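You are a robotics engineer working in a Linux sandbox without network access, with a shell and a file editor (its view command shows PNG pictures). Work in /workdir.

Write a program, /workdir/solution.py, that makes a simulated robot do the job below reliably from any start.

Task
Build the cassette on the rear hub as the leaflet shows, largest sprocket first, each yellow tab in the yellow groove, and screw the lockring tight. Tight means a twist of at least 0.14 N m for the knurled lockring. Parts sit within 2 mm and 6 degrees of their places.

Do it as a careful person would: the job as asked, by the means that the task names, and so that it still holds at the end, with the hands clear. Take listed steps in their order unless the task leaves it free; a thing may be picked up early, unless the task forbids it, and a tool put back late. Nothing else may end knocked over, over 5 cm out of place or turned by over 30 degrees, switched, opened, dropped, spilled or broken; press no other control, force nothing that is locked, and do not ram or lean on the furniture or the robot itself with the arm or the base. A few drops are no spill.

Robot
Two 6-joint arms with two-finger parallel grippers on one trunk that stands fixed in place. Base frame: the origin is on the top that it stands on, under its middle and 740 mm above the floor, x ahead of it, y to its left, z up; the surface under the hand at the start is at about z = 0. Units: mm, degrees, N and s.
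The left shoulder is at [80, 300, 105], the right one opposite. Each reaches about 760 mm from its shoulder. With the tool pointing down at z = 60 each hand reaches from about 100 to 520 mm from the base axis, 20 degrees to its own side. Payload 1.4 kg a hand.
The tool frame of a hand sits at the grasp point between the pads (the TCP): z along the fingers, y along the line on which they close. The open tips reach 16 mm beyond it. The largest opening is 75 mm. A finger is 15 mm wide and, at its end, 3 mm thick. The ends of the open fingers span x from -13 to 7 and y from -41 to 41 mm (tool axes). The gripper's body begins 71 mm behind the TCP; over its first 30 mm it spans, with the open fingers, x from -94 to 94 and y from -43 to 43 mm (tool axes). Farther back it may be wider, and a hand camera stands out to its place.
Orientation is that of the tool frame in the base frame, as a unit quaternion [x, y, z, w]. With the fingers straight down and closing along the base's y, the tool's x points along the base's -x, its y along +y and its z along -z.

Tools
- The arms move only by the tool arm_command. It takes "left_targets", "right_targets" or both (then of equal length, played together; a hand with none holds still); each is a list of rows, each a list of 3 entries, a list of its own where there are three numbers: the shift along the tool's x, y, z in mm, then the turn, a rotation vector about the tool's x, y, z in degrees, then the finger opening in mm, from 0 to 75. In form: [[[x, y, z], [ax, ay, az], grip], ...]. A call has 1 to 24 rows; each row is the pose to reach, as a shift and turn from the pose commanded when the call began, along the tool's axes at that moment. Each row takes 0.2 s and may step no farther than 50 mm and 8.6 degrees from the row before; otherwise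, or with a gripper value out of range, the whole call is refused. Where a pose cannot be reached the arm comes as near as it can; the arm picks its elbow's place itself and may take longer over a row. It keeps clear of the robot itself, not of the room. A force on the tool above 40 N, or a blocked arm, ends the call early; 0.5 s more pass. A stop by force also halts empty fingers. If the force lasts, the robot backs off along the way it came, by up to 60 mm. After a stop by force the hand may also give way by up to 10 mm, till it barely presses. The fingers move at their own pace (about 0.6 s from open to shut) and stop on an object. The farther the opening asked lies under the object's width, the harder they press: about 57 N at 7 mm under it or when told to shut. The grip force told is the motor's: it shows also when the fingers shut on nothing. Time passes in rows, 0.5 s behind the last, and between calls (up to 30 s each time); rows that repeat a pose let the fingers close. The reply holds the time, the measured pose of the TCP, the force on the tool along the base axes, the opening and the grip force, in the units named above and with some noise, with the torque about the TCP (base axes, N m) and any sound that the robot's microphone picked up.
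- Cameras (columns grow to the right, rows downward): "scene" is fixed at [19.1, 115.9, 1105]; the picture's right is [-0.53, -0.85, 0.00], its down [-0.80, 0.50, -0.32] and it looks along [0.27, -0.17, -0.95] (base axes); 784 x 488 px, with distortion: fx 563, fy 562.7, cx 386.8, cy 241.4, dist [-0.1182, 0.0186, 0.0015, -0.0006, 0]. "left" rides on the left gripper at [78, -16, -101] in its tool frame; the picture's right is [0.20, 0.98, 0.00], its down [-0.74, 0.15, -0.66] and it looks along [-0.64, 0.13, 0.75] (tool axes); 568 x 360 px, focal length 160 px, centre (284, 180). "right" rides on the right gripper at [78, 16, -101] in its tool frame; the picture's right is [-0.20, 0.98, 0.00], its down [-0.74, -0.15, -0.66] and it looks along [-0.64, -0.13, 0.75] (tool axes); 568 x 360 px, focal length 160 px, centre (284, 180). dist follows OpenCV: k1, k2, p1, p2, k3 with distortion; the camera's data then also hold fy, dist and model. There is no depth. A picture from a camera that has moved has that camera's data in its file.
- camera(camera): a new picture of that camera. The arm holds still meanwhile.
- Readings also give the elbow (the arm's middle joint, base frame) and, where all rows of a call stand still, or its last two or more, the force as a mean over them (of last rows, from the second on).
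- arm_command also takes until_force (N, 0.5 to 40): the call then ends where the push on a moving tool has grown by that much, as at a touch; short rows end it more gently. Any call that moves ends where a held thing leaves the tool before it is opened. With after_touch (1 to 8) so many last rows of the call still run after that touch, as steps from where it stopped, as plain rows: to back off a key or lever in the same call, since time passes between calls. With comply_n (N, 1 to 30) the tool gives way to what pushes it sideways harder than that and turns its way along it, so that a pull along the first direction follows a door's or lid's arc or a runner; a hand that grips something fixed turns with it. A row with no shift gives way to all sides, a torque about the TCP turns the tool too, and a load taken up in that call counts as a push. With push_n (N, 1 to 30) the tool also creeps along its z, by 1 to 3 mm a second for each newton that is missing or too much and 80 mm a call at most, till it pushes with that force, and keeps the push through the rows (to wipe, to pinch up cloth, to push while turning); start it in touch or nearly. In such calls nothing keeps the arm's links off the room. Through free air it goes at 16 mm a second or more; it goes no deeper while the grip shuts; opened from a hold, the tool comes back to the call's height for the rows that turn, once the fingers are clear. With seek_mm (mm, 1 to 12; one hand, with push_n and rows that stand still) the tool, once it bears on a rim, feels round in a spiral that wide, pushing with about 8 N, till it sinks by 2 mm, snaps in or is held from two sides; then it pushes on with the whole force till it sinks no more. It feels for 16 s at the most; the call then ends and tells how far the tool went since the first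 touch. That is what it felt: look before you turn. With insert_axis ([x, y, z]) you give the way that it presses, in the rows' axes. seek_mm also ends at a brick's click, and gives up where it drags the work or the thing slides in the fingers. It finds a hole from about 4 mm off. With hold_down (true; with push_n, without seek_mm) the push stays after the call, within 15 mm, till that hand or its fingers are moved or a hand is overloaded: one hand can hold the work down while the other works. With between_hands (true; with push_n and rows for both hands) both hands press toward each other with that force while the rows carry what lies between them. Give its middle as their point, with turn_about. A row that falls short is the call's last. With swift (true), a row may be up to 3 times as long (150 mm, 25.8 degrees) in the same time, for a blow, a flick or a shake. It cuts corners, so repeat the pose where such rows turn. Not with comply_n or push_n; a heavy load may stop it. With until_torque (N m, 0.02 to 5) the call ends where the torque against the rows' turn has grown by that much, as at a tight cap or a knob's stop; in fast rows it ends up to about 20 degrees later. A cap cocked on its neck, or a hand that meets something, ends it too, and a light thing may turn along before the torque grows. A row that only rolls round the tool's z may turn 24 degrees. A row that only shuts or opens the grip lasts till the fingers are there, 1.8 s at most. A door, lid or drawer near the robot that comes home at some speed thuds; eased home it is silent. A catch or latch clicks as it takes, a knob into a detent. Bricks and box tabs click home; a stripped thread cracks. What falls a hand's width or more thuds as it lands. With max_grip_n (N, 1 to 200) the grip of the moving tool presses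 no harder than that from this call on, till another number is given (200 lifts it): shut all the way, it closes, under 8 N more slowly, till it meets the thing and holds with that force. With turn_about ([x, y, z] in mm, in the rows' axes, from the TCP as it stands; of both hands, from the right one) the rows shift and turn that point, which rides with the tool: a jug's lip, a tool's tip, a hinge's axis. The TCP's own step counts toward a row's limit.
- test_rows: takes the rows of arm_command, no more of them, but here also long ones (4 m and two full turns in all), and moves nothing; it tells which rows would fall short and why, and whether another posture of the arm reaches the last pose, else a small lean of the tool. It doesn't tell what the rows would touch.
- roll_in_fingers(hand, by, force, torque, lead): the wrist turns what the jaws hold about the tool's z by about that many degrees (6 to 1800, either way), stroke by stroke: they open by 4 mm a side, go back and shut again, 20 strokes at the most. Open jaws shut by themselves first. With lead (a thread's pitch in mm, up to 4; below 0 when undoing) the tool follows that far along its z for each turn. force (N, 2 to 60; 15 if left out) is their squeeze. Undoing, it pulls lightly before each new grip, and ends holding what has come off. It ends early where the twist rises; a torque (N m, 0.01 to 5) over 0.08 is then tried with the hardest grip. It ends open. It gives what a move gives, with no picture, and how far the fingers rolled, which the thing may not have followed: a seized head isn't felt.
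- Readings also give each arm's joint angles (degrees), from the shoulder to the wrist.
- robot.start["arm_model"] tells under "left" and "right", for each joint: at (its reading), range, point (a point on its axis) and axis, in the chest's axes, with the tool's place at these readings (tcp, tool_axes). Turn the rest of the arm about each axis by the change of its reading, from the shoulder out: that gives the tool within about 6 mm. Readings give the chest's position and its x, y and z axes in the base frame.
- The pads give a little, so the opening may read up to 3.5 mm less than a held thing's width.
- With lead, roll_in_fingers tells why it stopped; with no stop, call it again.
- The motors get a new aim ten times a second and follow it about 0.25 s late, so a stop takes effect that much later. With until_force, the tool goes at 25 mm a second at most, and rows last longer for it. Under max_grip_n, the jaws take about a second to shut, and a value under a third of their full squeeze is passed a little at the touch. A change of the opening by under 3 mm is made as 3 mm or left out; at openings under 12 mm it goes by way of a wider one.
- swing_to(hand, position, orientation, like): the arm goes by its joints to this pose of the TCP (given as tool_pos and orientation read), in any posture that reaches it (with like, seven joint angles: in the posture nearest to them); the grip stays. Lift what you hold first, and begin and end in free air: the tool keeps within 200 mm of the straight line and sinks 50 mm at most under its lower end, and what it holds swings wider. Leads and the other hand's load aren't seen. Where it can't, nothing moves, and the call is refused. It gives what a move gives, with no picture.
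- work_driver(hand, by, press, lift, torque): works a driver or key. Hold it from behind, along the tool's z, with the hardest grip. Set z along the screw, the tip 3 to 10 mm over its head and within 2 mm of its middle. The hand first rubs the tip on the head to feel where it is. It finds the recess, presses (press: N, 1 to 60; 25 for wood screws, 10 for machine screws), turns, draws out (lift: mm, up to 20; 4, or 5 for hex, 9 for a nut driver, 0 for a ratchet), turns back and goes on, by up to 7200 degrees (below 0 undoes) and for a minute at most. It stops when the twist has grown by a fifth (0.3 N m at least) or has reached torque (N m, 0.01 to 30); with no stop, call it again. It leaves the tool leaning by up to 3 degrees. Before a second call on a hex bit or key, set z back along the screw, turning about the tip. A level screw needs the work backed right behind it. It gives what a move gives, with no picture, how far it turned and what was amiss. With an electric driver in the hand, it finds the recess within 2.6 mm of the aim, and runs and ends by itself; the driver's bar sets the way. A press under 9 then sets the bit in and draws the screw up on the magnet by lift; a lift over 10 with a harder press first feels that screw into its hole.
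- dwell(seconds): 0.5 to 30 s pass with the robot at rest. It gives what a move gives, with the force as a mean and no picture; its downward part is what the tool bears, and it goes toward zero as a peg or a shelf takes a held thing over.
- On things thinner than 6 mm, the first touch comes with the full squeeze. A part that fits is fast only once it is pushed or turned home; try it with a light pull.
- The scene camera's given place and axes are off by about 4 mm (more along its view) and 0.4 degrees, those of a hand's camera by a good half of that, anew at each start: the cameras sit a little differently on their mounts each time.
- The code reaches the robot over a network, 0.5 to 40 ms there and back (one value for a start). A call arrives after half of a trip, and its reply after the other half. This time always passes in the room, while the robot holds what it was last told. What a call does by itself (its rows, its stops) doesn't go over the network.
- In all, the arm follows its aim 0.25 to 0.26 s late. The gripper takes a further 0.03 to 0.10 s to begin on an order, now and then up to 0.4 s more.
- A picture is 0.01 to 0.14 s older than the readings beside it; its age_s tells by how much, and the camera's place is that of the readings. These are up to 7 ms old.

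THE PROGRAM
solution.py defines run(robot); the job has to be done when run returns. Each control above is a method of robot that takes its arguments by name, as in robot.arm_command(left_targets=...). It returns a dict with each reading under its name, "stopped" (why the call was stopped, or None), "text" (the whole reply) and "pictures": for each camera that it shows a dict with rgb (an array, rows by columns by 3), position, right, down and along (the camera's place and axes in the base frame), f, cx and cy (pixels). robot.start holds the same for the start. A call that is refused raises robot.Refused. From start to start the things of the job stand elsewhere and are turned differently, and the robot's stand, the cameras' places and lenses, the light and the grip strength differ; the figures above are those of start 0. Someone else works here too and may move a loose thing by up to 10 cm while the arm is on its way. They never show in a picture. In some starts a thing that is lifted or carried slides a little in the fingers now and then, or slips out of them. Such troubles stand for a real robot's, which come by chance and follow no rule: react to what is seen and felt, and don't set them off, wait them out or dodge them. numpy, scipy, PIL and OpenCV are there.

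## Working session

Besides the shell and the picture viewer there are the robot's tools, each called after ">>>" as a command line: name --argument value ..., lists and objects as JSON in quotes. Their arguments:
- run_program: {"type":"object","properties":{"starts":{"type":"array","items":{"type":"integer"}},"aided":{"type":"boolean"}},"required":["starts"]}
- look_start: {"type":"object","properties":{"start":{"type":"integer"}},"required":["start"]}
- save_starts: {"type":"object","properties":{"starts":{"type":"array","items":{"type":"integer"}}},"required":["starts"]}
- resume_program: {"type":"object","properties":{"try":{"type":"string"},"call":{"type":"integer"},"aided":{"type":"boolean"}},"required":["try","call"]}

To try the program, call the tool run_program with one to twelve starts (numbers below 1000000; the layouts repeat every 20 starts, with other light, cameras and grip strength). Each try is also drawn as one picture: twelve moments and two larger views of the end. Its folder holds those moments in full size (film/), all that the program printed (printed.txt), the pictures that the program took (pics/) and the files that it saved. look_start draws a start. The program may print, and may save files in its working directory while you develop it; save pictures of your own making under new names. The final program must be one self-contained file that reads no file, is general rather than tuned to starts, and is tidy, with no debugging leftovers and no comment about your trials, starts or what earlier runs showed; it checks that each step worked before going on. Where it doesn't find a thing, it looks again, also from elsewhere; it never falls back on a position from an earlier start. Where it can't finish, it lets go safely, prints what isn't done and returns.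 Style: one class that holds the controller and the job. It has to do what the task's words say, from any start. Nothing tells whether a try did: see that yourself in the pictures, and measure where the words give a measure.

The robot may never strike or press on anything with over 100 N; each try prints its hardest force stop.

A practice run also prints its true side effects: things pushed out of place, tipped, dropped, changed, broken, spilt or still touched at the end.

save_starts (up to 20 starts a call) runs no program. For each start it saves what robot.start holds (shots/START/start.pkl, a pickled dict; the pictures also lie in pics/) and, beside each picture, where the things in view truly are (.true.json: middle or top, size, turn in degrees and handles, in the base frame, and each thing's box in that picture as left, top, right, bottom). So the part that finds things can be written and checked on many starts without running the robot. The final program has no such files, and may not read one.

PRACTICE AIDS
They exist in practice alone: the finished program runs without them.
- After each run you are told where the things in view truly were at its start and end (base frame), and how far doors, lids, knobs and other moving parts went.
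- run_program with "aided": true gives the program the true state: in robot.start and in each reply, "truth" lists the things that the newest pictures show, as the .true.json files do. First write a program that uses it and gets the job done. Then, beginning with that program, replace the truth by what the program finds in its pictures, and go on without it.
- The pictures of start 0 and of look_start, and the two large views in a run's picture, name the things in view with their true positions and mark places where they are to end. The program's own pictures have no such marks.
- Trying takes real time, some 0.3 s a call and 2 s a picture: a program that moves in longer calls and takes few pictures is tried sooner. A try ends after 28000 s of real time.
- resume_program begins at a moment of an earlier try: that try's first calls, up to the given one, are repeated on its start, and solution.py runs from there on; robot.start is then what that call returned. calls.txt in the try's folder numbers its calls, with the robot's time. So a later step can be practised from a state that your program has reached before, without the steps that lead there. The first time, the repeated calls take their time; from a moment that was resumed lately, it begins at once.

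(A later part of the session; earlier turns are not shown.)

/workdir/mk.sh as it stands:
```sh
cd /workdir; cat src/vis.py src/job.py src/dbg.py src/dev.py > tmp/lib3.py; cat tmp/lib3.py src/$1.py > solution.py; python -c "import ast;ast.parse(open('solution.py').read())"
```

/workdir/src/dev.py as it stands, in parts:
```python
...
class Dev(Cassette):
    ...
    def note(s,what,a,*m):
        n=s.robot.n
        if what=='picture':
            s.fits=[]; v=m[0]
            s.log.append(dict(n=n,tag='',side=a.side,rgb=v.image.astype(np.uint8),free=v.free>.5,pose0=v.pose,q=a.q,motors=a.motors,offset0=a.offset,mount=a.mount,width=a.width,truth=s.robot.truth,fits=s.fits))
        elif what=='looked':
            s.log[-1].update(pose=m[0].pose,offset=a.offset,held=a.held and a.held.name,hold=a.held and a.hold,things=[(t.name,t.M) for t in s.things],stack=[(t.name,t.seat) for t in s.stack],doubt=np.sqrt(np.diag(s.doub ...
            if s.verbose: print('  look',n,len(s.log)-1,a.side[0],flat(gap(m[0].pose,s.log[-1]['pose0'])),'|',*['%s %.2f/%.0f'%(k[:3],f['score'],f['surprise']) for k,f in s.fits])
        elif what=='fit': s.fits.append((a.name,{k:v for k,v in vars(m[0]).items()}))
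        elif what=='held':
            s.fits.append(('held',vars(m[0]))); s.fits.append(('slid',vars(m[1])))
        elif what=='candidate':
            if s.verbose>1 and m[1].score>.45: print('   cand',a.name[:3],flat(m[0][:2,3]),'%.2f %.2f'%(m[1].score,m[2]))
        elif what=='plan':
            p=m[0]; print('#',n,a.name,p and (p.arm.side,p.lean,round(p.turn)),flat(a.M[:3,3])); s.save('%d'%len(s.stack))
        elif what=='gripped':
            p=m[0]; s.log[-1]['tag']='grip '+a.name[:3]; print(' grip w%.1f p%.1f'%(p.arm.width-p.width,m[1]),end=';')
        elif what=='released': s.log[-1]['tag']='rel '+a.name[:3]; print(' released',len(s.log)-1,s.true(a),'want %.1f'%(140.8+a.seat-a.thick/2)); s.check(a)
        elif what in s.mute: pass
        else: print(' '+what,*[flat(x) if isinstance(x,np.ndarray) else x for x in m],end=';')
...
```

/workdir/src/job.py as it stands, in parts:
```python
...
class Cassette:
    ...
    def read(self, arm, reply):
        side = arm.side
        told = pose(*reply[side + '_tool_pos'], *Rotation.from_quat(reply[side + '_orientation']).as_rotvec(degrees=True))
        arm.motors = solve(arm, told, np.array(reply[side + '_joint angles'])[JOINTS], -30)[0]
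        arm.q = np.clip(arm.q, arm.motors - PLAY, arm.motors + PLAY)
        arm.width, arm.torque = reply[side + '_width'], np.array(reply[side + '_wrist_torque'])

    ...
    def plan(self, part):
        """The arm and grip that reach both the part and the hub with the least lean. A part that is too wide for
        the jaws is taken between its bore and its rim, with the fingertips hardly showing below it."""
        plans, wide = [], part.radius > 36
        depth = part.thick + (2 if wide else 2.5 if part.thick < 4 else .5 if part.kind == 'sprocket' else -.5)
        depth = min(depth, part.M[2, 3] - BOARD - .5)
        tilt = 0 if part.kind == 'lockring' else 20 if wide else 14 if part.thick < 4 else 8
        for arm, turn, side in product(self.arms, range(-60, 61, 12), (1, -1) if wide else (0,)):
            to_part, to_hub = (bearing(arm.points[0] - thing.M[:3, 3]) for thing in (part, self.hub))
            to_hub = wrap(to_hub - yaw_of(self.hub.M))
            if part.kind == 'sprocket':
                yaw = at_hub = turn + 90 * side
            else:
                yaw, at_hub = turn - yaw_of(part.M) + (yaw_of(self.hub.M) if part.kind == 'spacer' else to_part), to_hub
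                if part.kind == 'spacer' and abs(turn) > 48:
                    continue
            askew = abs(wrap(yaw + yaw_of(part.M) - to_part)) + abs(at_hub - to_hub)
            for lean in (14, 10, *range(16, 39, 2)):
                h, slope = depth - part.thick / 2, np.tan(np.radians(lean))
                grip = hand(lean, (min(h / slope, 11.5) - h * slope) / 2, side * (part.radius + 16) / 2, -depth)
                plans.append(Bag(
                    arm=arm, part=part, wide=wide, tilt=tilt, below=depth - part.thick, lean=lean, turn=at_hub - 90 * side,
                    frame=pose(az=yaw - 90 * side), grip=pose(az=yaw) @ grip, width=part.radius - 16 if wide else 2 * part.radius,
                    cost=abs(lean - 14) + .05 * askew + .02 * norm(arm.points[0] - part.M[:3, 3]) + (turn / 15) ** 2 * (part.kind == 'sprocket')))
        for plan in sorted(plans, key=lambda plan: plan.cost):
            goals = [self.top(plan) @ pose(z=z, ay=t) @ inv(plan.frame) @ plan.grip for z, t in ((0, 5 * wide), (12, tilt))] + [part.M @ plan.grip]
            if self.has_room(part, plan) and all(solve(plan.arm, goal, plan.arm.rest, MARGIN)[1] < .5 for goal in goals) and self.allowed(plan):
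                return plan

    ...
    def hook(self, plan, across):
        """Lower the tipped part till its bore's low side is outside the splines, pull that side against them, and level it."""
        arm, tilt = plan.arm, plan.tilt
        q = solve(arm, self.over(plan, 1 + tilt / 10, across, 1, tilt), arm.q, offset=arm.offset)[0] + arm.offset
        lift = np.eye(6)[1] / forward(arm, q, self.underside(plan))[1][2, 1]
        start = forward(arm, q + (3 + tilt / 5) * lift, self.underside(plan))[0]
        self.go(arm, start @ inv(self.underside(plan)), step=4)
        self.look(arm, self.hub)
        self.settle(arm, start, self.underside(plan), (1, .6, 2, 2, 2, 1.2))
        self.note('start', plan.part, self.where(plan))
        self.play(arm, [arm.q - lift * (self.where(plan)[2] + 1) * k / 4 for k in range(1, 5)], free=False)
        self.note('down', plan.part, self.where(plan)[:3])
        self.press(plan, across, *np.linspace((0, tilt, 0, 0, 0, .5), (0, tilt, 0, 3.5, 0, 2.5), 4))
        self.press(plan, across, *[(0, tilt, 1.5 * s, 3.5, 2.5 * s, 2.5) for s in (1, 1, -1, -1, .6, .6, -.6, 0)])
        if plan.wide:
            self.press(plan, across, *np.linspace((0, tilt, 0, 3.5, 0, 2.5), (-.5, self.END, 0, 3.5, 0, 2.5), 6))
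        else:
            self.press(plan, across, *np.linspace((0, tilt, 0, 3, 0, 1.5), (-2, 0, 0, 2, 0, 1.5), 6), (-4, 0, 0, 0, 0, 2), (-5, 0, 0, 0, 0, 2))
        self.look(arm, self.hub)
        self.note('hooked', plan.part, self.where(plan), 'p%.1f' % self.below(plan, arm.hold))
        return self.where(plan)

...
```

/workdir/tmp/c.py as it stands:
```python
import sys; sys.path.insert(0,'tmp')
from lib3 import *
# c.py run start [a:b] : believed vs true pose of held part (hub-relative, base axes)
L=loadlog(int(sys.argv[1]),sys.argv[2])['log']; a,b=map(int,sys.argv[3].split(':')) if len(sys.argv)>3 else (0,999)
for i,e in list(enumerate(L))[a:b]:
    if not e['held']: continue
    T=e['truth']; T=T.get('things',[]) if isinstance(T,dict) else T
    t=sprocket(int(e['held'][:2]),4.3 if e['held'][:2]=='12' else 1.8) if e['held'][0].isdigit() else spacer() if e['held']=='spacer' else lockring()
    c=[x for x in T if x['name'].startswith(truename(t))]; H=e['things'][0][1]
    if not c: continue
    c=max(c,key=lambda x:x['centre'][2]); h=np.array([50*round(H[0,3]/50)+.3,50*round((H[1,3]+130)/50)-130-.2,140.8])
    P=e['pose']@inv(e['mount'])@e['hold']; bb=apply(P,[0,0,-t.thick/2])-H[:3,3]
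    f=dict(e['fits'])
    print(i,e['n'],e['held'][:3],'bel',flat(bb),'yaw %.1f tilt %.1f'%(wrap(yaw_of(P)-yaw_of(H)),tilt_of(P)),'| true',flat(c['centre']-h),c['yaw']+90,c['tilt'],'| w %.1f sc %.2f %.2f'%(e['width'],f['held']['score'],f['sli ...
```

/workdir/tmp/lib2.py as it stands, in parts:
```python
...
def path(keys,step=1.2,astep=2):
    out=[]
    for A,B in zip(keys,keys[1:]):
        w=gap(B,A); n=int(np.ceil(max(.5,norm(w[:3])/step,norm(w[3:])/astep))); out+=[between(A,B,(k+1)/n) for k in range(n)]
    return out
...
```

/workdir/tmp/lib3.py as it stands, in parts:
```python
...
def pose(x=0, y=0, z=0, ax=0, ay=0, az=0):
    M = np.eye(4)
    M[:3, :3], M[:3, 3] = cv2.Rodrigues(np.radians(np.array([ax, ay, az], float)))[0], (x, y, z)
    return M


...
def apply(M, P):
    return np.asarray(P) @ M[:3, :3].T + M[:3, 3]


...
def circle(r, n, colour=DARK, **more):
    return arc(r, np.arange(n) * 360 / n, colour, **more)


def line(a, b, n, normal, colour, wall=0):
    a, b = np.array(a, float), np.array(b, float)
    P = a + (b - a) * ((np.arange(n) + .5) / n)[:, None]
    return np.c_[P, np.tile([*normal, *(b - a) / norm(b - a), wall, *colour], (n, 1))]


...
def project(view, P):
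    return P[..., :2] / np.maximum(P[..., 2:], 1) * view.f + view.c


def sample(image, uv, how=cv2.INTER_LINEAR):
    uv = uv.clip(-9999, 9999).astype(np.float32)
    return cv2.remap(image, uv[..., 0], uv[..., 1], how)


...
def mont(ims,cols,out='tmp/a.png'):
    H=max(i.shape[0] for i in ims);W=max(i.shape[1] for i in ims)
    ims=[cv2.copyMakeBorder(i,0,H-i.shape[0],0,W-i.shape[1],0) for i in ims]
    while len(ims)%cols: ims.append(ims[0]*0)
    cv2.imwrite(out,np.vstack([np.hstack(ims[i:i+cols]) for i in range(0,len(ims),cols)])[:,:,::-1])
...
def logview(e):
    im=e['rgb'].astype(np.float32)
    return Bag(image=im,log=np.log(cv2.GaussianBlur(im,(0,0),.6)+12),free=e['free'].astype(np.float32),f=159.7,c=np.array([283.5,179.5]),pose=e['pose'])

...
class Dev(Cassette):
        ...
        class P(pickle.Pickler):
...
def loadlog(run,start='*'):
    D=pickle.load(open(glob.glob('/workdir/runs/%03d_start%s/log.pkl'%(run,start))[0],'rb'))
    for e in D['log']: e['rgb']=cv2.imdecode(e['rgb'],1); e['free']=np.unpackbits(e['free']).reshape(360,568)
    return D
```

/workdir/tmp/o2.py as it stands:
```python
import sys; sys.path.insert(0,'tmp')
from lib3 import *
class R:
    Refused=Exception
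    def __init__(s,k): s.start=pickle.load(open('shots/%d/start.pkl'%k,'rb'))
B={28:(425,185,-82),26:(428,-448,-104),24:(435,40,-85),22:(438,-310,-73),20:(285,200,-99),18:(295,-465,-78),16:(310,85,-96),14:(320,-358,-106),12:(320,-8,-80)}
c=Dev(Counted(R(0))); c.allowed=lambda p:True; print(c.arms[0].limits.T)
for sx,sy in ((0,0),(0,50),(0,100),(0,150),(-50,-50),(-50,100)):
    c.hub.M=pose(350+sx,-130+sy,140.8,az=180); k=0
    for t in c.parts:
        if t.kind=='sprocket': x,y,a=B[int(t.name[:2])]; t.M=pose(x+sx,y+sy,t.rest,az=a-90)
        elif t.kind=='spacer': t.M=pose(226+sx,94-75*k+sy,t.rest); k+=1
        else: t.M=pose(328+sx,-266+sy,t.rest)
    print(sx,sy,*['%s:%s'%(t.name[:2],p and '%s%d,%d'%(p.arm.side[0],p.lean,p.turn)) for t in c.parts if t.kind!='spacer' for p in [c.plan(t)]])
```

View /workdir/tmp/a.png

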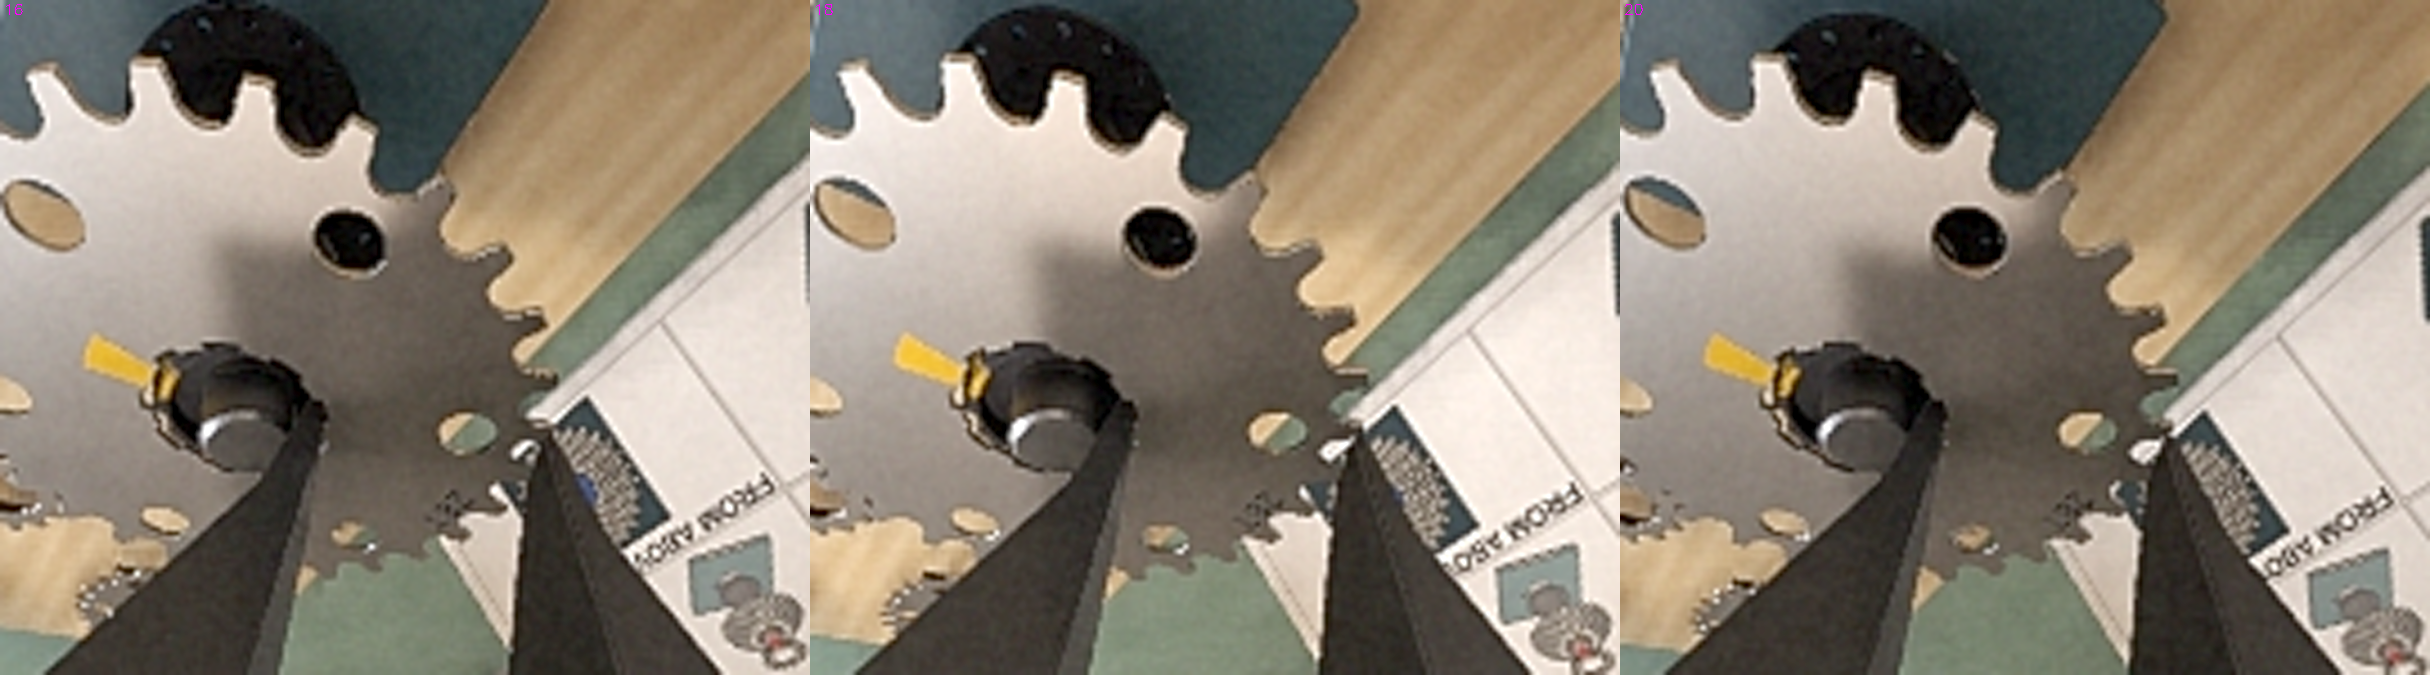

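```bash
cd /workdir; python - <<'E'
s=open('src/job.py').read()
s=s.replace('''lean=lean, turn=at_hub - 90 * side,
                    frame=pose(az=yaw - 90 * side), grip''','''lean=lean, turn=at_hub - low,
                    frame=pose(az=yaw - low), at=turn, grip''')
s=s.replace('''            askew = abs''','''            low = at_hub if part.kind == 'sprocket' else 0
            askew = abs''')
s=s.replace("((0, 5 * wide), (12, tilt))","((0, 8 * wide), (12, tilt))")
s=s.replace("(turn / 15) ** 2 * (part.kind","(turn / 25) ** 2 * (part.kind")
s=s.replace("(0, tilt, 0, 3.5, 0, 2.5), 4))","(0, tilt, 0, 3.5, 0, 2), 4))")
s=s.replace("(0, tilt, 1.5 * s, 3.5, 2.5 * s, 2.5) for s","(0, tilt, 1.5 * s, 3.5, 1.3 * s, 2) for s")
s=s.replace("np.linspace((0, tilt, 0, 3.5, 0, 2.5), (-.5, self.END, 0, 3.5, 0, 2.5), 6))","np.linspace((0, tilt, 0, 3.5, 0, 2), (-.5, self.END, 0, 3.5, 0, 2.2), 6))")
open('src/job.py','w').write(s)
d=open('src/dev.py').read()
d=d.replace("round(p.turn)","round(p.at)")
open('src/dev.py','w').write(d)
E
sed -i 's/p.lean,p.turn/p.lean,p.at/' tmp/o2.py; sh mk.sh y8; timeout 550 python tmp/o2.py
```

```text
[[-148.  -88.   30.  -88.    2. -118.]
 [ 173.  118.  175.   88.  178.  118.]]
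0 0 28:l26,36 26:r14,-36 24:l26,36 22:r14,-36 20:l26,36 18:r14,36 16:r14,24 14:r14,12 12:r14,24 lo:r14,0
0 50 28:l16,48 26:r14,-36 24:l16,48 22:r14,-36 20:l18,36 18:r14,36 16:r14,36 14:r14,12 12:r14,24 lo:r14,0
0 100 28:l14,36 26:r14,-36 24:l14,36 22:r14,-36 20:l14,36 18:r14,-36 16:l16,-12 14:r14,24 12:r14,24 lo:r14,-12
0 150 28:l14,36 26:r14,-36 24:l14,36 22:r14,-36 20:l14,36 18:r14,-36 16:l14,-12 14:r14,24 12:l14,-12 lo:r16,-12
-50 -50 28:r22,-48 26:r14,-36 24:r14,-36 22:r14,24 20:r14,-12 18:r14,24 16:r14,24 14:r14,0 12:r14,24 lo:r14,0
-50 100 28:l14,36 26:r14,-36 24:l14,36 22:r14,-36 20:l14,36 18:r14,-36 16:l14,-24 14:r14,24 12:l14,-12 lo:r14,-12
```

>>> run_program --starts '[5,3,1]' --aided true

```text
start 5: the program ran to its end; ended at 95 s after 59 calls; force stops 0; side effects: none; picture: runs/041_start5/film.png
truly, at the start (base frame, mm): twenty eight tooth sprocket middle [425.0, 235.0, 17.0], turned -82.0 degrees; cassette spacer middle [226.0, 144.0, 17.0], turned -90.0 degrees; twenty six tooth sprocket middle [428.0, -398.0, 17.0], turned -104.0 degrees; cassette spacer middle [226.0, 69.0, 17.0], turned -90.0 degrees; twenty four tooth sprocket middle [435.0, 90.0, 17.0], turned -85.0 degrees; cassette spacer middle [226.0, -6.0, 17.0], turned -90.0 degrees; twenty two tooth sprocket middle [438.0, -260.0, 17.0], turned -73.0 degrees; cassette spacer middle [226.0, -81.0, 17.0], turned -90.0 degrees; twenty tooth sprocket middle [285.0, 250.0, 17.0], turned -99.0 degrees; cassette spacer middle [226.0, -156.0, 17.0], turned -90.0 degrees; eighteen tooth sprocket middle [295.0, -415.0, 17.0], turned -78.0 degrees; cassette spacer middle [226.0, -231.0, 17.0], turned -90.0 degrees; sixteen tooth sprocket middle [310.0, 135.0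, 17.0], turned -96.0 degrees; cassette spacer middle [226.0, -306.0, 17.0], turned -90.0 degrees; fourteen tooth sprocket middle [320.0, -308.0, 17.0], turned -106.0 degrees; twelve tooth sprocket middle [320.0, 42.0, 18.0], turned -80.0 degrees
truly, at the end (base frame, mm): twenty eight tooth sprocket middle [349.0, -80.0, 142.0], turned -90.0 degrees; twenty six tooth sprocket middle [428.0, -398.0, 17.0], turned -104.0 degrees; cassette spacer middle [226.0, 69.0, 17.0], turned -90.0 degrees; twenty four tooth sprocket middle [435.0, 90.0, 17.0], turned -85.0 degrees; cassette spacer middle [226.0, -6.0, 17.0], turned -90.0 degrees; twenty two tooth sprocket middle [438.0, -260.0, 17.0], turned -73.0 degrees; cassette spacer middle [226.0, -81.0, 17.0], turned -90.0 degrees; twenty tooth sprocket middle [285.0, 250.0, 17.0], turned -99.0 degrees; cassette spacer middle [226.0, -156.0, 17.0], turned -90.0 degrees; eighteen tooth sprocket middle [295.0, -415.0, 17.0], turned -78.0 degrees; cassette spacer middle [226.0, -231.0, 17.0], turned -90.0 degrees; cassette spacer middle [226.0, -306.0, 17.0], turned -90.0 degrees; fourteen tooth sprocket middle [320.0, -308.0, 17.0], turned -106.0 degrees; twelve tooth sprocket middle [320.0, 42.0, 18.0], turned -80.0 degrees; knurled lockring middle [331.0, -186.0, 15.0], turned -20.0 degrees; rear hub middle [350.0, -80.0, 79.0], turned -90.0 degrees
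# 32 28-tooth sprocket ('left', 18, 36) 424.5 228.1 17.8
 grip w-0.4 p1.8; hooked 1.5 -0.9 0.8 -0.4 9.7 0.1 p1.5; released 16 [([349.0, -80.0, 142.0], -90.0, 1)] want 106.0
not seated
TROUBLE not seated

start 3: the program ran to its end; ended at 172 s after 132 calls; force stops 0; side effects: none; picture: runs/041_start3/film.png
truly, at the start (base frame, mm): twenty eight tooth sprocket middle [425.0, 185.0, 17.0], turned -82.0 degrees; cassette spacer middle [226.0, 94.0, 17.0], turned -90.0 degrees; twenty six tooth sprocket middle [428.0, -448.0, 17.0], turned -104.0 degrees; cassette spacer middle [226.0, 19.0, 17.0], turned -90.0 degrees; twenty four tooth sprocket middle [435.0, 40.0, 17.0], turned -85.0 degrees; cassette spacer middle [226.0, -56.0, 17.0], turned -90.0 degrees; twenty two tooth sprocket middle [438.0, -310.0, 17.0], turned -73.0 degrees; cassette spacer middle [226.0, -131.0, 17.0], turned -90.0 degrees; twenty tooth sprocket middle [285.0, 200.0, 17.0], turned -99.0 degrees; cassette spacer middle [226.0, -206.0, 17.0], turned -90.0 degrees; eighteen tooth sprocket middle [295.0, -465.0, 17.0], turned -78.0 degrees; cassette spacer middle [226.0, -281.0, 17.0], turned -90.0 degrees; sixteen tooth sprocket middle [310.0, 85.0, 17.0], turned -96.0 degrees; cassette spacer middle [226.0, -356.0, 17.0], turned -90.0 degrees; fourteen tooth sprocket middle [320.0, -358.0, 17.0], turned -106.0 degrees; twelve tooth sprocket middle [320.0, -8.0, 18.0], turned -80.0 degrees
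truly, at the end (base frame, mm): twenty eight tooth sprocket middle [350.0, -130.0, 137.0], turned -89.0 degrees; cassette spacer middle [226.0, 94.0, 17.0], turned -90.0 degrees; twenty six tooth sprocket middle [428.0, -448.0, 17.0], turned -104.0 degrees; cassette spacer middle [226.0, 19.0, 17.0], turned -90.0 degrees; twenty four tooth sprocket middle [435.0, 40.0, 17.0], turned -85.0 degrees; cassette spacer middle [226.0, -56.0, 17.0], turned -90.0 degrees; twenty two tooth sprocket middle [438.0, -310.0, 17.0], turned -73.0 degrees; cassette spacer middle [226.0, -131.0, 17.0], turned -90.0 degrees; twenty tooth sprocket middle [285.0, 200.0, 17.0], turned -99.0 degrees; cassette spacer middle [226.0, -206.0, 17.0], turned -90.0 degrees; eighteen tooth sprocket middle [295.0, -465.0, 17.0], turned -78.0 degrees; cassette spacer middle [226.0, -281.0, 17.0], turned -90.0 degrees; sixteen tooth sprocket middle [310.0, 85.0, 17.0], turned -96.0 degrees; cassette spacer middle [226.0, -356.0, 17.0], turned -90.0 degrees; fourteen tooth sprocket middle [320.0, -358.0, 17.0], turned -106.0 degrees; twelve tooth sprocket middle [320.0, -8.0, 18.0], turned -80.0 degrees
# 32 28-tooth sprocket ('left', 26, 48) 426.0 174.0 17.8
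 grip w-2.0 p0.6;the grip was not good
# 46 28-tooth sprocket ('left', 26, 48) 429.5 172.1 18.3
 grip w-1.8 p1.7; hooked 2.3 0.2 -0.1 0.2 10.2 -0.8 p0.4; hooked 1.8 -0.2 0.1 0.0 10.1 -0.3 p0.3; hooked 1.5 -0.0 0.1 0.2 9.6 -0.5 p0.3; hooked 1.5 -0.2 0.1 0.6 9.7 -0.5 p0.2; released 26 [([350.0, -130.0, 137.0], -89.0, 10)] want 106.0
not seated
TROUBLE not seated

start 1: the program ran to its end; ended at 148 s after 88 calls; force stops 0; side effects: none; picture: runs/041_start1/film.png
truly, at the start (base frame, mm): twenty eight tooth sprocket middle [425.0, 285.0, 17.0], turned -82.0 degrees; cassette spacer middle [226.0, 194.0, 17.0], turned -90.0 degrees; twenty six tooth sprocket middle [428.0, -348.0, 17.0], turned -104.0 degrees; cassette spacer middle [226.0, 119.0, 17.0], turned -90.0 degrees; twenty four tooth sprocket middle [435.0, 140.0, 17.0], turned -85.0 degrees; cassette spacer middle [226.0, 44.0, 17.0], turned -90.0 degrees; twenty two tooth sprocket middle [438.0, -210.0, 17.0], turned -73.0 degrees; cassette spacer middle [226.0, -31.0, 17.0], turned -90.0 degrees; twenty tooth sprocket middle [285.0, 300.0, 17.0], turned -99.0 degrees; cassette spacer middle [226.0, -106.0, 17.0], turned -90.0 degrees; eighteen tooth sprocket middle [295.0, -365.0, 17.0], turned -78.0 degrees; cassette spacer middle [226.0, -181.0, 17.0], turned -90.0 degrees; sixteen tooth sprocket middle [310.0, 185.0, 17.0], turned -96.0 degrees; cassette spacer middle [226.0, -256.0, 17.0], turned -90.0 degrees; fourteen tooth sprocket middle [320.0, -258.0, 17.0], turned -106.0 degrees; twelve tooth sprocket middle [320.0, 92.0, 18.0], turned -80.0 degrees
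truly, at the end (base frame, mm): twenty eight tooth sprocket middle [350.0, -28.0, 141.0], turned -91.0 degrees; twenty six tooth sprocket middle [428.0, -348.0, 17.0], turned -104.0 degrees; cassette spacer middle [226.0, 119.0, 17.0], turned -90.0 degrees; twenty four tooth sprocket middle [435.0, 140.0, 17.0], turned -85.0 degrees; cassette spacer middle [226.0, 44.0, 17.0], turned -90.0 degrees; twenty two tooth sprocket middle [438.0, -210.0, 17.0], turned -73.0 degrees; cassette spacer middle [226.0, -31.0, 17.0], turned -90.0 degrees; twenty tooth sprocket middle [285.0, 300.0, 17.0], turned -99.0 degrees; cassette spacer middle [226.0, -106.0, 17.0], turned -90.0 degrees; eighteen tooth sprocket middle [295.0, -365.0, 17.0], turned -78.0 degrees; cassette spacer middle [226.0, -181.0, 17.0], turned -90.0 degrees; cassette spacer middle [226.0, -256.0, 17.0], turned -90.0 degrees; fourteen tooth sprocket middle [320.0, -258.0, 17.0], turned -106.0 degrees; twelve tooth sprocket middle [320.0, 92.0, 18.0], turned -80.0 degrees; knurled lockring middle [282.0, -178.0, 15.0], turned 91.0 degrees; rear hub middle [350.0, -30.0, 79.0], turned -90.0 degrees
# 48 28-tooth sprocket ('left', 14, 36) 424.6 287.7 17.8
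 grip w-0.4 p1.5; hooked 1.8 -1.1 1.1 -0.1 9.9 0.3 p1.1; hooked 1.4 -0.9 0.8 -0.5 10.3 -0.2 p1.2; released 22 [([350.0, -28.0, 141.0], -91.0, 5)] want 106.0
not seated
TROUBLE not seated
```

```bash
cd /workdir; cat > tmp/rect.py <<'E'
import sys; sys.path.insert(0,'tmp')
from lib3 import *
sc=14; g=np.arange(-26,26,1/sc); X,Y=np.meshgrid(g,-g); out=[]
def rect(e,M,z=0):
    v=logview(e); P=apply(inv(e['pose'])@M,np.dstack([X,Y,X*0+z])); uv=project(v,P)
    return sample(v.image,uv,cv2.INTER_CUBIC),sample(v.free,uv),norm(P[len(g)//2,len(g)//2]),(e['pose'][2,3]-M[2,3])/norm(P[len(g)//2,len(g)//2])
A={'ring':[0,0],'hub':[0,0]}
for r,s in ((38,2),(41,1),(41,5),(40,1),(40,5),(41,3),(38,0)):
    for e in loadlog(r,s)['log']:
        F=dict(e['fits'])
        for n,M in e['things']:
            if M is None or n not in F or F[n]['score']<.7: continue
            if n[0].isdigit() and n[:2]!='12':
                im,fr,d,el=rect(e,e['pose']@F[n]['M'])
                if d<190 and el>.7: w=fr[...,None]*(150/d)**4; A['ring'][0]+=im*w; A['ring'][1]+=w
            if n=='hub' and not e['held']:
                im,fr,d,el=rect(e,M)
                if d<190 and el>.6: w=fr[...,None]*(150/d)**4; A['hub'][0]+=im*w; A['hub'][1]+=w
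for k,(a,w) in A.items():
    im=a/(w+1e-6); im=(255*(im.clip(0,255)/255)**(.5 if k=='hub' else .9)).astype(np.uint8).copy(); c=len(g)//2
    for ang in range(0,360,10):
        d=np.array([np.cos(np.radians(ang)),-np.sin(np.radians(ang))]); cv2.line(im,tuple((c+d*sc*21).astype(int).tolist()),tuple((c+d*sc*(22+(ang%30==0))).astype(int).tolist()),(255,0,255),1)
        if ang%30==0: cv2.putText(im,str(ang),tuple((c+d*sc*24-[10,-4]).astype(int).tolist()),0,.4,(255,0,255),1)
    for ang in range(0,360,4):
        for r in (15.8,17.4): d=np.array([np.cos(np.radians(ang)),-np.sin(np.radians(ang))]); cv2.circle(im,tuple((c+d*sc*r).astype(int).tolist()),0,(0,255,255),-1)
    out.append(im)
mont(out,2)
E
python tmp/rect.py; for s in 5 3 1; do python tmp/c.py 41 $s | cut -c1-120 | tail -3; done
```

```text
13 44 28- bel -5.6 0.9 27.1 yaw -0.9 tilt 19.4 | true -5.3 0.2 26.2 -1.0 19 | w 42.8 sc 0.67 0.67 slid -0.0 0.0 -0.0 0.0
14 47 28- bel -2.2 3.7 6.2 yaw 0.3 tilt 20.2 | true -2.3 3.2 6.2 0.0 20 | w 42.8 sc 0.76 0.76 slid 0.0 0.0 -0.0 0.0 -0.0
15 56 28- bel -1.6 0.9 1.7 yaw 0.1 tilt 9.6 | true -1.3 0.2 2.2 0.0 10 | w 42.8 sc 0.74 0.74 slid 0.0 -0.0 0.0 -0.0 -0.0
23 101 28- bel -1.7 0.1 1.0 yaw -0.5 tilt 9.5 | true -1.3 0.2 1.2 -1.0 9 | w 40.9 sc 0.64 0.64 slid 0.0 0.0 -0.0 -0.0 -0
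24 104 28- bel -3.1 1.9 5.0 yaw 0.3 tilt 20.1 | true -2.3 2.2 5.2 0.0 20 | w 40.9 sc 0.65 0.65 slid 0.0 -0.0 0.0 -0.0 0.
25 129 28- bel -1.6 0.3 1.0 yaw -0.5 tilt 9.6 | true -1.3 0.2 1.2 -1.0 10 | w 40.9 sc 0.65 0.65 slid 0.0 -0.0 0.0 -0.0 -
19 75 28- bel -2.0 1.0 2.0 yaw 0.3 tilt 9.9 | true -1.3 0.2 1.2 0.0 10 | w 42.8 sc 0.76 0.76 slid 0.0 0.0 -0.0 0.0 -0.0 
20 78 28- bel -2.0 2.5 7.1 yaw 0.7 tilt 20.1 | true -1.3 2.2 6.2 0.0 20 | w 42.8 sc 0.83 0.83 slid -0.0 -0.0 -0.0 -0.0 0
21 85 28- bel -1.6 0.9 1.7 yaw -0.2 tilt 10.2 | true -1.3 0.2 1.2 0.0 10 | w 42.8 sc 0.77 0.77 slid -0.0 0.1 -0.1 -0.0 0
```

View /workdir/tmp/a.png

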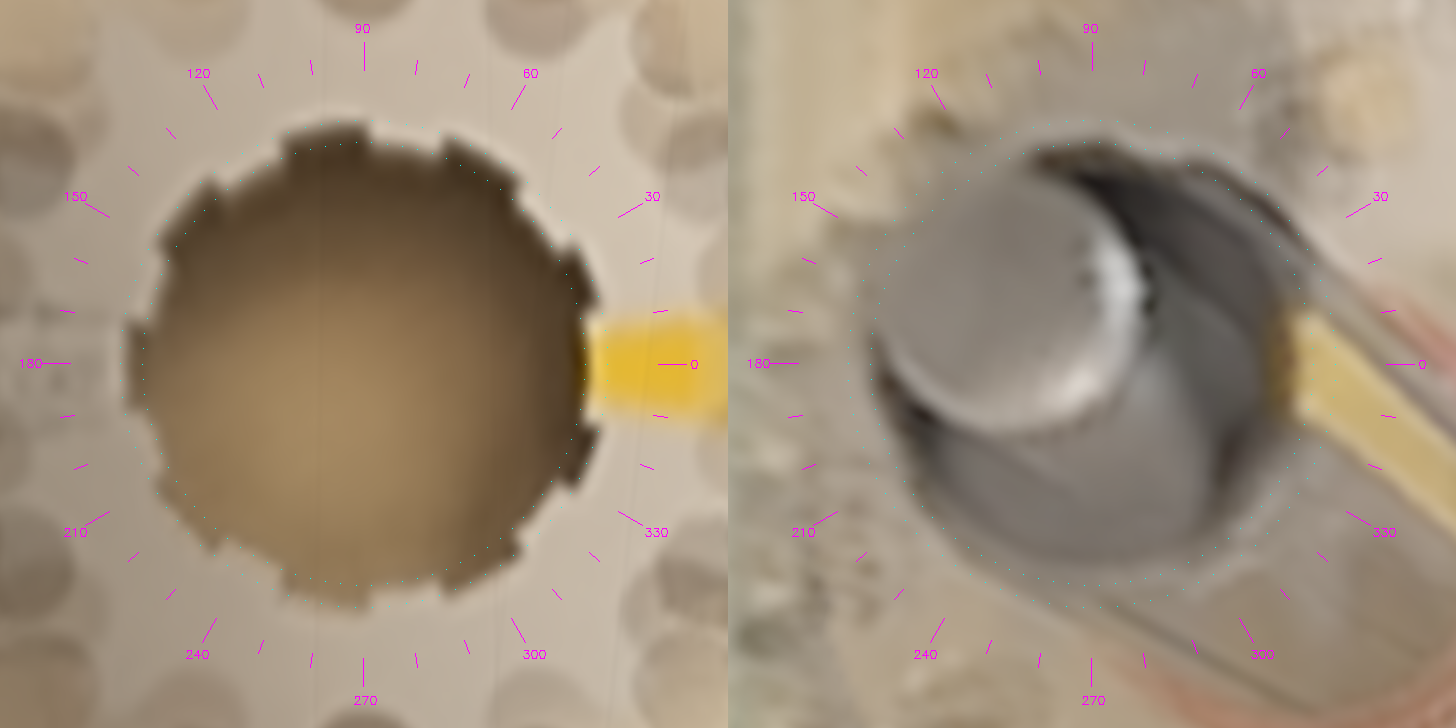

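```bash
cd /workdir
cat > tmp/land.py <<'E'
import numpy as np,cv2
def tooth(a,extra):  # True where the ring has a tooth / hub has a groove
    a=abs((a+180)%360-180); return (a<15+extra)|((abs((a+20)%40-20)<10+extra)&(a>20))
A,R=np.meshgrid(np.arange(0,360,.25),np.r_[16.12,16.3,16.6,17,17.42,17.7,18.2,19,20,21]); m=(R>17.4)|tooth(A,0); A,R=A[m],R[m]
def rest(x,y,tilt,yaw=0):
    u,v=R*np.cos(np.radians(A+yaw)),R*np.sin(np.radians(A+yaw)); t=np.radians(tilt)
    X,Y=x+u*np.cos(t),y+v; r=np.hypot(X,Y); o=(r<15.8)|((r<17.1)&~tooth(np.degrees(np.arctan2(Y,X)),2.4))
    return (u[o]*np.sin(t)).max() if o.any() else -9
if __name__=='__main__':
  for tilt,yaw in ((20,0),(20,1.5),(12,0),(6,0)):
    print('tilt',tilt,'yaw',yaw); ys=np.arange(-2,2.01,.25); print('out   ',*['%4.1f'%y for y in ys])
    for x in np.arange(-1,4.1,.25): print('%5.2f '%x,*['%4.1f'%rest(x,y,tilt,yaw) for y in ys])
E
python tmp/land.py
```

```text
tilt 20 yaw 0
out    -2.0 -1.8 -1.5 -1.2 -1.0 -0.8 -0.5 -0.2  0.0  0.2  0.5  0.8  1.0  1.2  1.5  1.8  2.0
-1.00   6.1  6.1  6.1  6.1  6.2  6.2  6.2  6.3  6.3  6.3  6.2  6.2  6.2  6.1  6.1  6.1  6.1
-0.75   6.1  6.1  6.1  6.1  6.2  6.2  6.2  6.0  6.0  6.0  6.2  6.2  6.2  6.1  6.1  6.1  6.1
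-0.50   6.0  6.1  6.1  6.1  6.1  6.0  6.0  6.0  6.0  6.0  6.0  6.0  6.1  6.1  6.1  6.1  6.0
-0.25   6.0  5.9  5.9  5.9  5.9  5.9  6.0  6.0  6.0  6.0  6.0  5.9  5.9  5.9  5.9  5.9  6.0
 0.00   5.9  5.8  5.9  5.9  5.9  5.9  5.9  5.8  5.8  5.8  5.9  5.9  5.9  5.9  5.9  5.8  5.9
 0.25   5.7  5.8  5.8  5.8  5.8  5.8  5.8  5.8  5.8  5.8  5.8  5.8  5.8  5.8  5.8  5.8  5.7
 0.50   5.7  5.7  5.7  5.7  5.7  5.7  5.7  5.7  5.7  5.7  5.7  5.7  5.7  5.7  5.7  5.7  5.7
 0.75   5.6  5.6  5.6  5.7  5.6  5.6  5.6 -0.6 -1.9 -0.6  5.6  5.6  5.6  5.7  5.6  5.6  5.6
 1.00   5.5  5.6  5.5  5.5  5.5  3.4  2.0 -0.6 -1.7 -0.6  2.0  3.4  5.5  5.5  5.5  5.6  5.5
 1.25   5.5  5.5  5.4  5.4  5.4  5.0  2.0  2.0  1.9  2.0  2.0  5.0  5.4  5.4  5.4  5.5  5.5
 1.50   5.2  5.0  5.4  5.4  5.3  4.9  4.8  1.9  1.9  1.9  4.8  4.9  5.3  5.4  5.4  5.0  5.2
 1.75   5.0  5.0  5.0  4.9  4.9  4.9  4.8  1.9  1.9  1.9  4.8  4.9  4.9  4.9  5.0  5.0  5.0
 2.00   5.0  4.9  4.9  4.9  4.8  4.8  4.8  4.8  1.9  4.8  4.8  4.8  4.8  4.9  4.9  4.9  5.0
 2.25   4.9  4.9  4.8  4.8  4.8  4.8  1.9  1.9  1.9  1.9  1.9  4.8  4.8  4.8  4.8  4.9  4.9
 2.50   4.8  4.8  4.8  4.8  4.7  1.9  1.9  1.9  1.9  1.9  1.9  1.9  4.7  4.8  4.8  4.8  4.8
 2.75   4.8  4.8  4.6  2.0  2.0  1.9  1.9  1.9  1.9  1.9  1.9  1.9  2.0  2.0  4.6  4.8  4.8
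 3.00   4.6  4.5  2.0  2.0  1.9  1.9  1.9  1.9  1.6  1.9  1.9  1.9  1.9  2.0  2.0  4.5  4.6
 3.25   2.4  2.0  2.0  2.0  1.9  1.9  1.9  1.8  1.3  1.8  1.9  1.9  1.9  2.0  2.0  2.0  2.4
 3.50   2.2  2.0  2.0  1.9  1.9  1.9  1.9  1.6  1.1  1.6  1.9  1.9  1.9  1.9  2.0  2.0  2.2
 3.75   2.0  2.0  1.9  1.9  1.9  1.9  1.8  1.4 -1.6  1.4  1.8  1.9  1.9  1.9  1.9  2.0  2.0
 4.00   2.0  2.0  1.9  1.9  1.9  1.9  1.5  1.2 -1.7  1.2  1.5  1.9  1.9  1.9  1.9  2.0  2.0
tilt 20 yaw 1.5
out    -2.0 -1.8 -1.5 -1.2 -1.0 -0.8 -0.5 -0.2  0.0  0.2  0.5  0.8  1.0  1.2  1.5  1.8  2.0
-1.00   6.1  6.1  6.1  6.1  6.2  6.2  6.2  6.3  6.3  6.3  6.2  6.2  6.2  6.1  6.1  6.1  6.1
-0.75   6.1  6.1  6.1  6.1  6.2  6.2  6.2  6.0  6.0  6.0  6.2  6.2  6.2  6.1  6.1  6.1  6.1
-0.50   6.0  6.1  6.1  6.1  6.1  6.0  6.0  6.0  6.0  6.0  6.0  6.0  6.1  6.1  6.1  6.1  6.0
-0.25   6.0  5.9  5.9  5.9  5.9  5.9  6.0  6.0  6.0  6.0  6.0  5.9  5.9  5.9  5.9  5.9  6.0
 0.00   5.9  5.8  5.9  5.9  5.9  5.9  5.9  5.8  5.8  5.8  5.9  5.9  5.9  5.9  5.9  5.8  5.9
 0.25   5.7  5.8  5.8  5.8  5.8  5.8  5.8  5.8  5.8  5.8  5.8  5.8  5.8  5.8  5.8  5.8  5.7
 0.50   5.7  5.7  5.7  5.7  5.7  5.7  5.7  5.7  5.7  5.7  5.7  5.7  5.7  5.7  5.7  5.7  5.7
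 0.75   5.6  5.6  5.6  5.7  5.6  5.6  5.6 -0.6  2.1  2.1  5.6  5.6  5.6  5.7  5.6  5.6  5.6
 1.00   5.5  5.6  5.5  5.5  5.5  3.5  2.0  2.1  2.1  2.1  5.5  5.5  5.5  5.5  5.5  5.6  5.5
 1.25   5.5  5.5  5.4  4.9  3.6  2.4  2.0  2.0  2.1  5.0  5.5  5.5  5.4  5.4  5.4  5.5  5.5
 1.50   5.2  5.0  5.4  4.9  4.7  1.8  2.0  2.0  2.1  5.0  5.0  5.4  5.3  5.4  5.4  5.1  5.2
 1.75   4.9  4.9  4.9  4.8  4.8  1.8  1.8  2.0  4.9  4.9  4.9  5.0  5.0  5.0  5.1  5.1  5.1
 2.00   4.9  4.8  4.8  4.8  4.7  4.7  1.8  2.0  2.0  4.8  4.9  4.9  4.9  5.0  5.0  5.0  5.0
 2.25   4.8  4.8  4.8  4.7  4.7  4.7  1.8  1.9  2.0  2.0  2.1  4.8  4.9  4.9  4.9  5.0  5.0
 2.50   4.8  4.7  4.7  4.7  4.7  1.8  1.8  1.7  2.0  2.0  2.1  2.1  4.7  4.8  4.8  4.9  4.9
 2.75   4.7  4.7  4.6  1.8  1.8  1.8  1.8  1.7  1.9  2.0  2.0  2.1  2.1  2.1  4.6  4.8  4.8
 3.00   4.6  4.5  1.9  1.8  1.8  1.8  1.7  1.7  1.6  2.0  2.0  2.1  2.1  2.1  2.1  4.5  4.6
 3.25   2.4  2.0  1.8  1.8  1.8  1.8  1.7  1.7  1.3  1.8  2.0  2.0  2.1  2.1  2.1  2.1  2.4
 3.50   2.2  1.8  1.8  1.8  1.8  1.7  1.7  1.6  1.1  1.6  2.0  2.0  2.0  2.1  2.1  2.1  2.2
 3.75   2.0  1.8  1.8  1.8  1.8  1.7  1.7  1.4 -1.6  1.4  1.8  2.0  2.0  2.1  2.1  2.1  2.1
 4.00   1.8  1.8  1.8  1.8  1.7  1.7  1.5  1.2 -1.7  1.2  1.5  1.9  2.0  2.0  2.1  2.1  2.1
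tilt 12 yaw 0
out    -2.0 -1.8 -1.5 -1.2 -1.0 -0.8 -0.5 -0.2  0.0  0.2  0.5  0.8  1.0  1.2  1.5  1.8  2.0
-1.00   3.7  3.7  3.6  3.6  3.6  3.7  3.7  3.6  3.6  3.6  3.7  3.7  3.6  3.6  3.6  3.7  3.7
-0.75   3.6  3.6  3.6  3.6  3.6  3.6  3.6  3.6  3.5  3.6  3.6  3.6  3.6  3.6  3.6  3.6  3.6
-0.50   3.6  3.6  3.5  3.5  3.6  3.6  3.6  3.5  3.5  3.5  3.6  3.6  3.6  3.5  3.5  3.6  3.6
-0.25   3.5  3.5  3.5  3.4  3.5  3.5  3.5  3.5  3.5  3.5  3.5  3.5  3.5  3.4  3.5  3.5  3.5
 0.00   3.4  3.5  3.5  3.4  3.5  3.4  3.4  3.4  3.5  3.4  3.4  3.4  3.5  3.4  3.5  3.5  3.4
 0.25   3.4  3.4  3.4  3.4  3.4  3.4  2.7 -0.8 -2.5 -0.8  2.7  3.4  3.4  3.4  3.4  3.4  3.4
 0.50   3.3  3.3  3.3  3.4  3.3  2.9  1.4 -0.5 -1.7 -0.5  1.4  2.9  3.3  3.4  3.3  3.3  3.3
 0.75   3.3  3.3  3.3  3.3  3.3  3.1  1.2 -0.4 -1.2 -0.4  1.2  3.1  3.3  3.3  3.3  3.3  3.3
 1.00   3.1  3.1  3.1  3.3  3.2  3.0  2.9  1.2  1.2  1.2  2.9  3.0  3.2  3.3  3.1  3.1  3.1
 1.25   3.1  3.1  3.0  3.0  3.0  3.0  2.9  1.2  1.2  1.2  2.9  3.0  3.0  3.0  3.0  3.1  3.1
 1.50   3.0  3.0  3.0  3.0  2.9  2.9  2.9  2.9  1.1  2.9  2.9  2.9  2.9  3.0  3.0  3.0  3.0
 1.75   3.0  3.0  2.9  2.9  2.9  2.9  1.2  1.2  1.1  1.2  1.2  2.9  2.9  2.9  2.9  3.0  3.0
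 2.00   2.9  2.9  2.9  2.9  2.8  1.2  1.2  1.2  1.1  1.2  1.2  1.2  2.8  2.9  2.9  2.9  2.9
 2.25   2.9  2.9  2.8  1.2  1.2  1.2  1.2  1.1  1.1  1.1  1.2  1.2  1.2  1.2  2.8  2.9  2.9
 2.50   2.8  2.7  1.3  1.2  1.2  1.2  1.2  1.1  1.1  1.1  1.2  1.2  1.2  1.2  1.3  2.7  2.8
 2.75   1.6  1.4  1.2  1.2  1.2  1.2  1.1  1.1  1.0  1.1  1.1  1.2  1.2  1.2  1.2  1.4  1.6
 3.00   1.5  1.3  1.2  1.2  1.2  1.1  1.1  1.1  0.9  1.1  1.1  1.1  1.2  1.2  1.2  1.3  1.5
 3.25   1.3  1.2  1.2  1.2  1.2  1.1  1.1  1.0  0.7  1.0  1.1  1.1  1.2  1.2  1.2  1.2  1.3
 3.50   1.2  1.2  1.2  1.2  1.1  1.1  1.1  0.9 -0.9  0.9  1.1  1.1  1.1  1.2  1.2  1.2  1.2
 3.75   1.2  1.2  1.2  1.2  1.1  1.1  1.0  0.8 -1.0  0.8  1.0  1.1  1.1  1.2  1.2  1.2  1.2
 4.00   1.2  1.2  1.2  1.1  1.1  1.1  0.9  0.7 -1.0  0.7  0.9  1.1  1.1  1.1  1.2  1.2  1.2
tilt 6 yaw 0
out    -2.0 -1.8 -1.5 -1.2 -1.0 -0.8 -0.5 -0.2  0.0  0.2  0.5  0.8  1.0  1.2  1.5  1.8  2.0
-1.00   1.8  1.8  1.8  1.8  1.8  1.8  1.8  1.8  1.8  1.8  1.8  1.8  1.8  1.8  1.8  1.8  1.8
-0.75   1.8  1.8  1.8  1.8  1.8  1.8  1.8  1.8  1.8  1.8  1.8  1.8  1.8  1.8  1.8  1.8  1.8
-0.50   1.8  1.8  1.7  1.7  1.7  1.8  1.8  1.8  1.7  1.8  1.8  1.8  1.7  1.7  1.7  1.8  1.8
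-0.25   1.7  1.7  1.7  1.7  1.7  1.7  1.7  1.7  1.7  1.7  1.7  1.7  1.7  1.7  1.7  1.7  1.7
 0.00   1.7  1.7  1.7  1.7  1.7  1.7  1.4 -9.0 -9.0 -9.0  1.4  1.7  1.7  1.7  1.7  1.7  1.7
 0.25   1.7  1.7  1.7  1.7  1.7  1.3  0.9 -0.5 -1.6 -0.5  0.9  1.3  1.7  1.7  1.7  1.7  1.7
 0.50   1.7  1.6  1.7  1.7  1.6  1.5  0.5 -0.3 -1.0 -0.3  0.5  1.5  1.6  1.7  1.7  1.6  1.7
 0.75   1.6  1.5  1.5  1.6  1.6  1.5  1.5  0.6 -0.7  0.6  1.5  1.5  1.6  1.6  1.5  1.5  1.6
 1.00   1.5  1.5  1.5  1.5  1.5  1.5  1.5  0.6  0.6  0.6  1.5  1.5  1.5  1.5  1.5  1.5  1.5
 1.25   1.5  1.5  1.5  1.5  1.5  1.5  1.5  1.5  0.6  1.5  1.5  1.5  1.5  1.5  1.5  1.5  1.5
 1.50   1.5  1.5  1.5  1.5  1.5  1.5  0.6  0.6  0.6  0.6  0.6  1.5  1.5  1.5  1.5  1.5  1.5
 1.75   1.5  1.5  1.5  1.5  1.4  0.6  0.6  0.6  0.6  0.6  0.6  0.6  1.4  1.5  1.5  1.5  1.5
 2.00   1.5  1.5  1.4  0.6  0.6  0.6  0.6  0.6  0.6  0.6  0.6  0.6  0.6  0.6  1.4  1.5  1.5
 2.25   1.4  1.4  0.7  0.6  0.6  0.6  0.6  0.6  0.6  0.6  0.6  0.6  0.6  0.6  0.7  1.4  1.4
 2.50   1.3  0.7  0.6  0.6  0.6  0.6  0.6  0.6  0.6  0.6  0.6  0.6  0.6  0.6  0.6  0.7  1.3
 2.75   0.8  0.7  0.6  0.6  0.6  0.6  0.6  0.6  0.5  0.6  0.6  0.6  0.6  0.6  0.6  0.7  0.8
 3.00   0.7  0.6  0.6  0.6  0.6  0.6  0.6  0.5  0.4  0.5  0.6  0.6  0.6  0.6  0.6  0.6  0.7
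 3.25   0.6  0.6  0.6  0.6  0.6  0.6  0.6  0.5  0.4  0.5  0.6  0.6  0.6  0.6  0.6  0.6  0.6
 3.50   0.6  0.6  0.6  0.6  0.6  0.6  0.5  0.4 -0.4  0.4  0.5  0.6  0.6  0.6  0.6  0.6  0.6
 3.75   0.6  0.6  0.6  0.6  0.6  0.6  0.5  0.4 -0.5  0.4  0.5  0.6  0.6  0.6  0.6  0.6  0.6
 4.00   0.6  0.6  0.6  0.6  0.6  0.5  0.4  0.3 -0.5  0.3  0.4  0.5  0.6  0.6  0.6  0.6  0.6
```

```bash
cd /workdir; cat > tmp/land.py <<'E'
import numpy as np,cv2,sys
G=2.0  # tangential clearance deg
def tooth(a,extra):
    a=abs((a+180)%360-180); return (a<15+extra)|((abs((a+20)%40-20)<10+extra)&(a>20))
A,R=np.meshgrid(np.arange(0,360,.5),np.r_[16.12,16.4,16.9,17.42,17.8,18.4,19.2,20,21]); m=(R>17.4)|tooth(A,0); A,R=A[m],R[m]
def rest(x,y,tilt,low,yaw=0):
    u,v=R*np.cos(np.radians(A+yaw-low)),R*np.sin(np.radians(A+yaw-low)); t=np.radians(tilt)
    X,Y=x+u*np.cos(t),y+v; r=np.hypot(X,Y); o=(r<15.8)|((r<17.1)&~tooth(np.degrees(np.arctan2(Y,X))+low,G))
    return (u[o]*np.sin(t)).max() if o.any() else -9
ims=[]; xs=np.arange(-1,5,.1); ys=np.arange(-2.5,2.51,.1)
for tilt in (20,10):
  for low in (0,10,20,30,40,60,180):
    Z=np.array([[rest(x,y,tilt,low) for y in ys] for x in xs])/np.sin(np.radians(tilt))/17
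    im=cv2.applyColorMap(((Z.clip(-.3,1.1)+.3)/1.4*255).astype(np.uint8),cv2.COLORMAP_TURBO); im=cv2.resize(im,None,fx=5,fy=5,interpolation=0)
    for k in range(0,60,10): cv2.line(im,(0,k*5+2),(8,k*5+2),(255,255,255)); cv2.putText(im,str(k//10-1),(10,k*5+8),0,.4,(255,255,255))
    for k in range(5,50,10): cv2.line(im,(k*5+2,292),(k*5+2,300),(255,255,255))
    cv2.putText(im,'t%d low%d'%(tilt,low),(90,14),0,.5,(255,255,255)); ims.append(cv2.copyMakeBorder(im,2,2,2,2,0))
cv2.imwrite('tmp/a.png',np.vstack([np.hstack(ims[:7]),np.hstack(ims[7:])]))
E
python tmp/land.py
```

```text
(no output)
```

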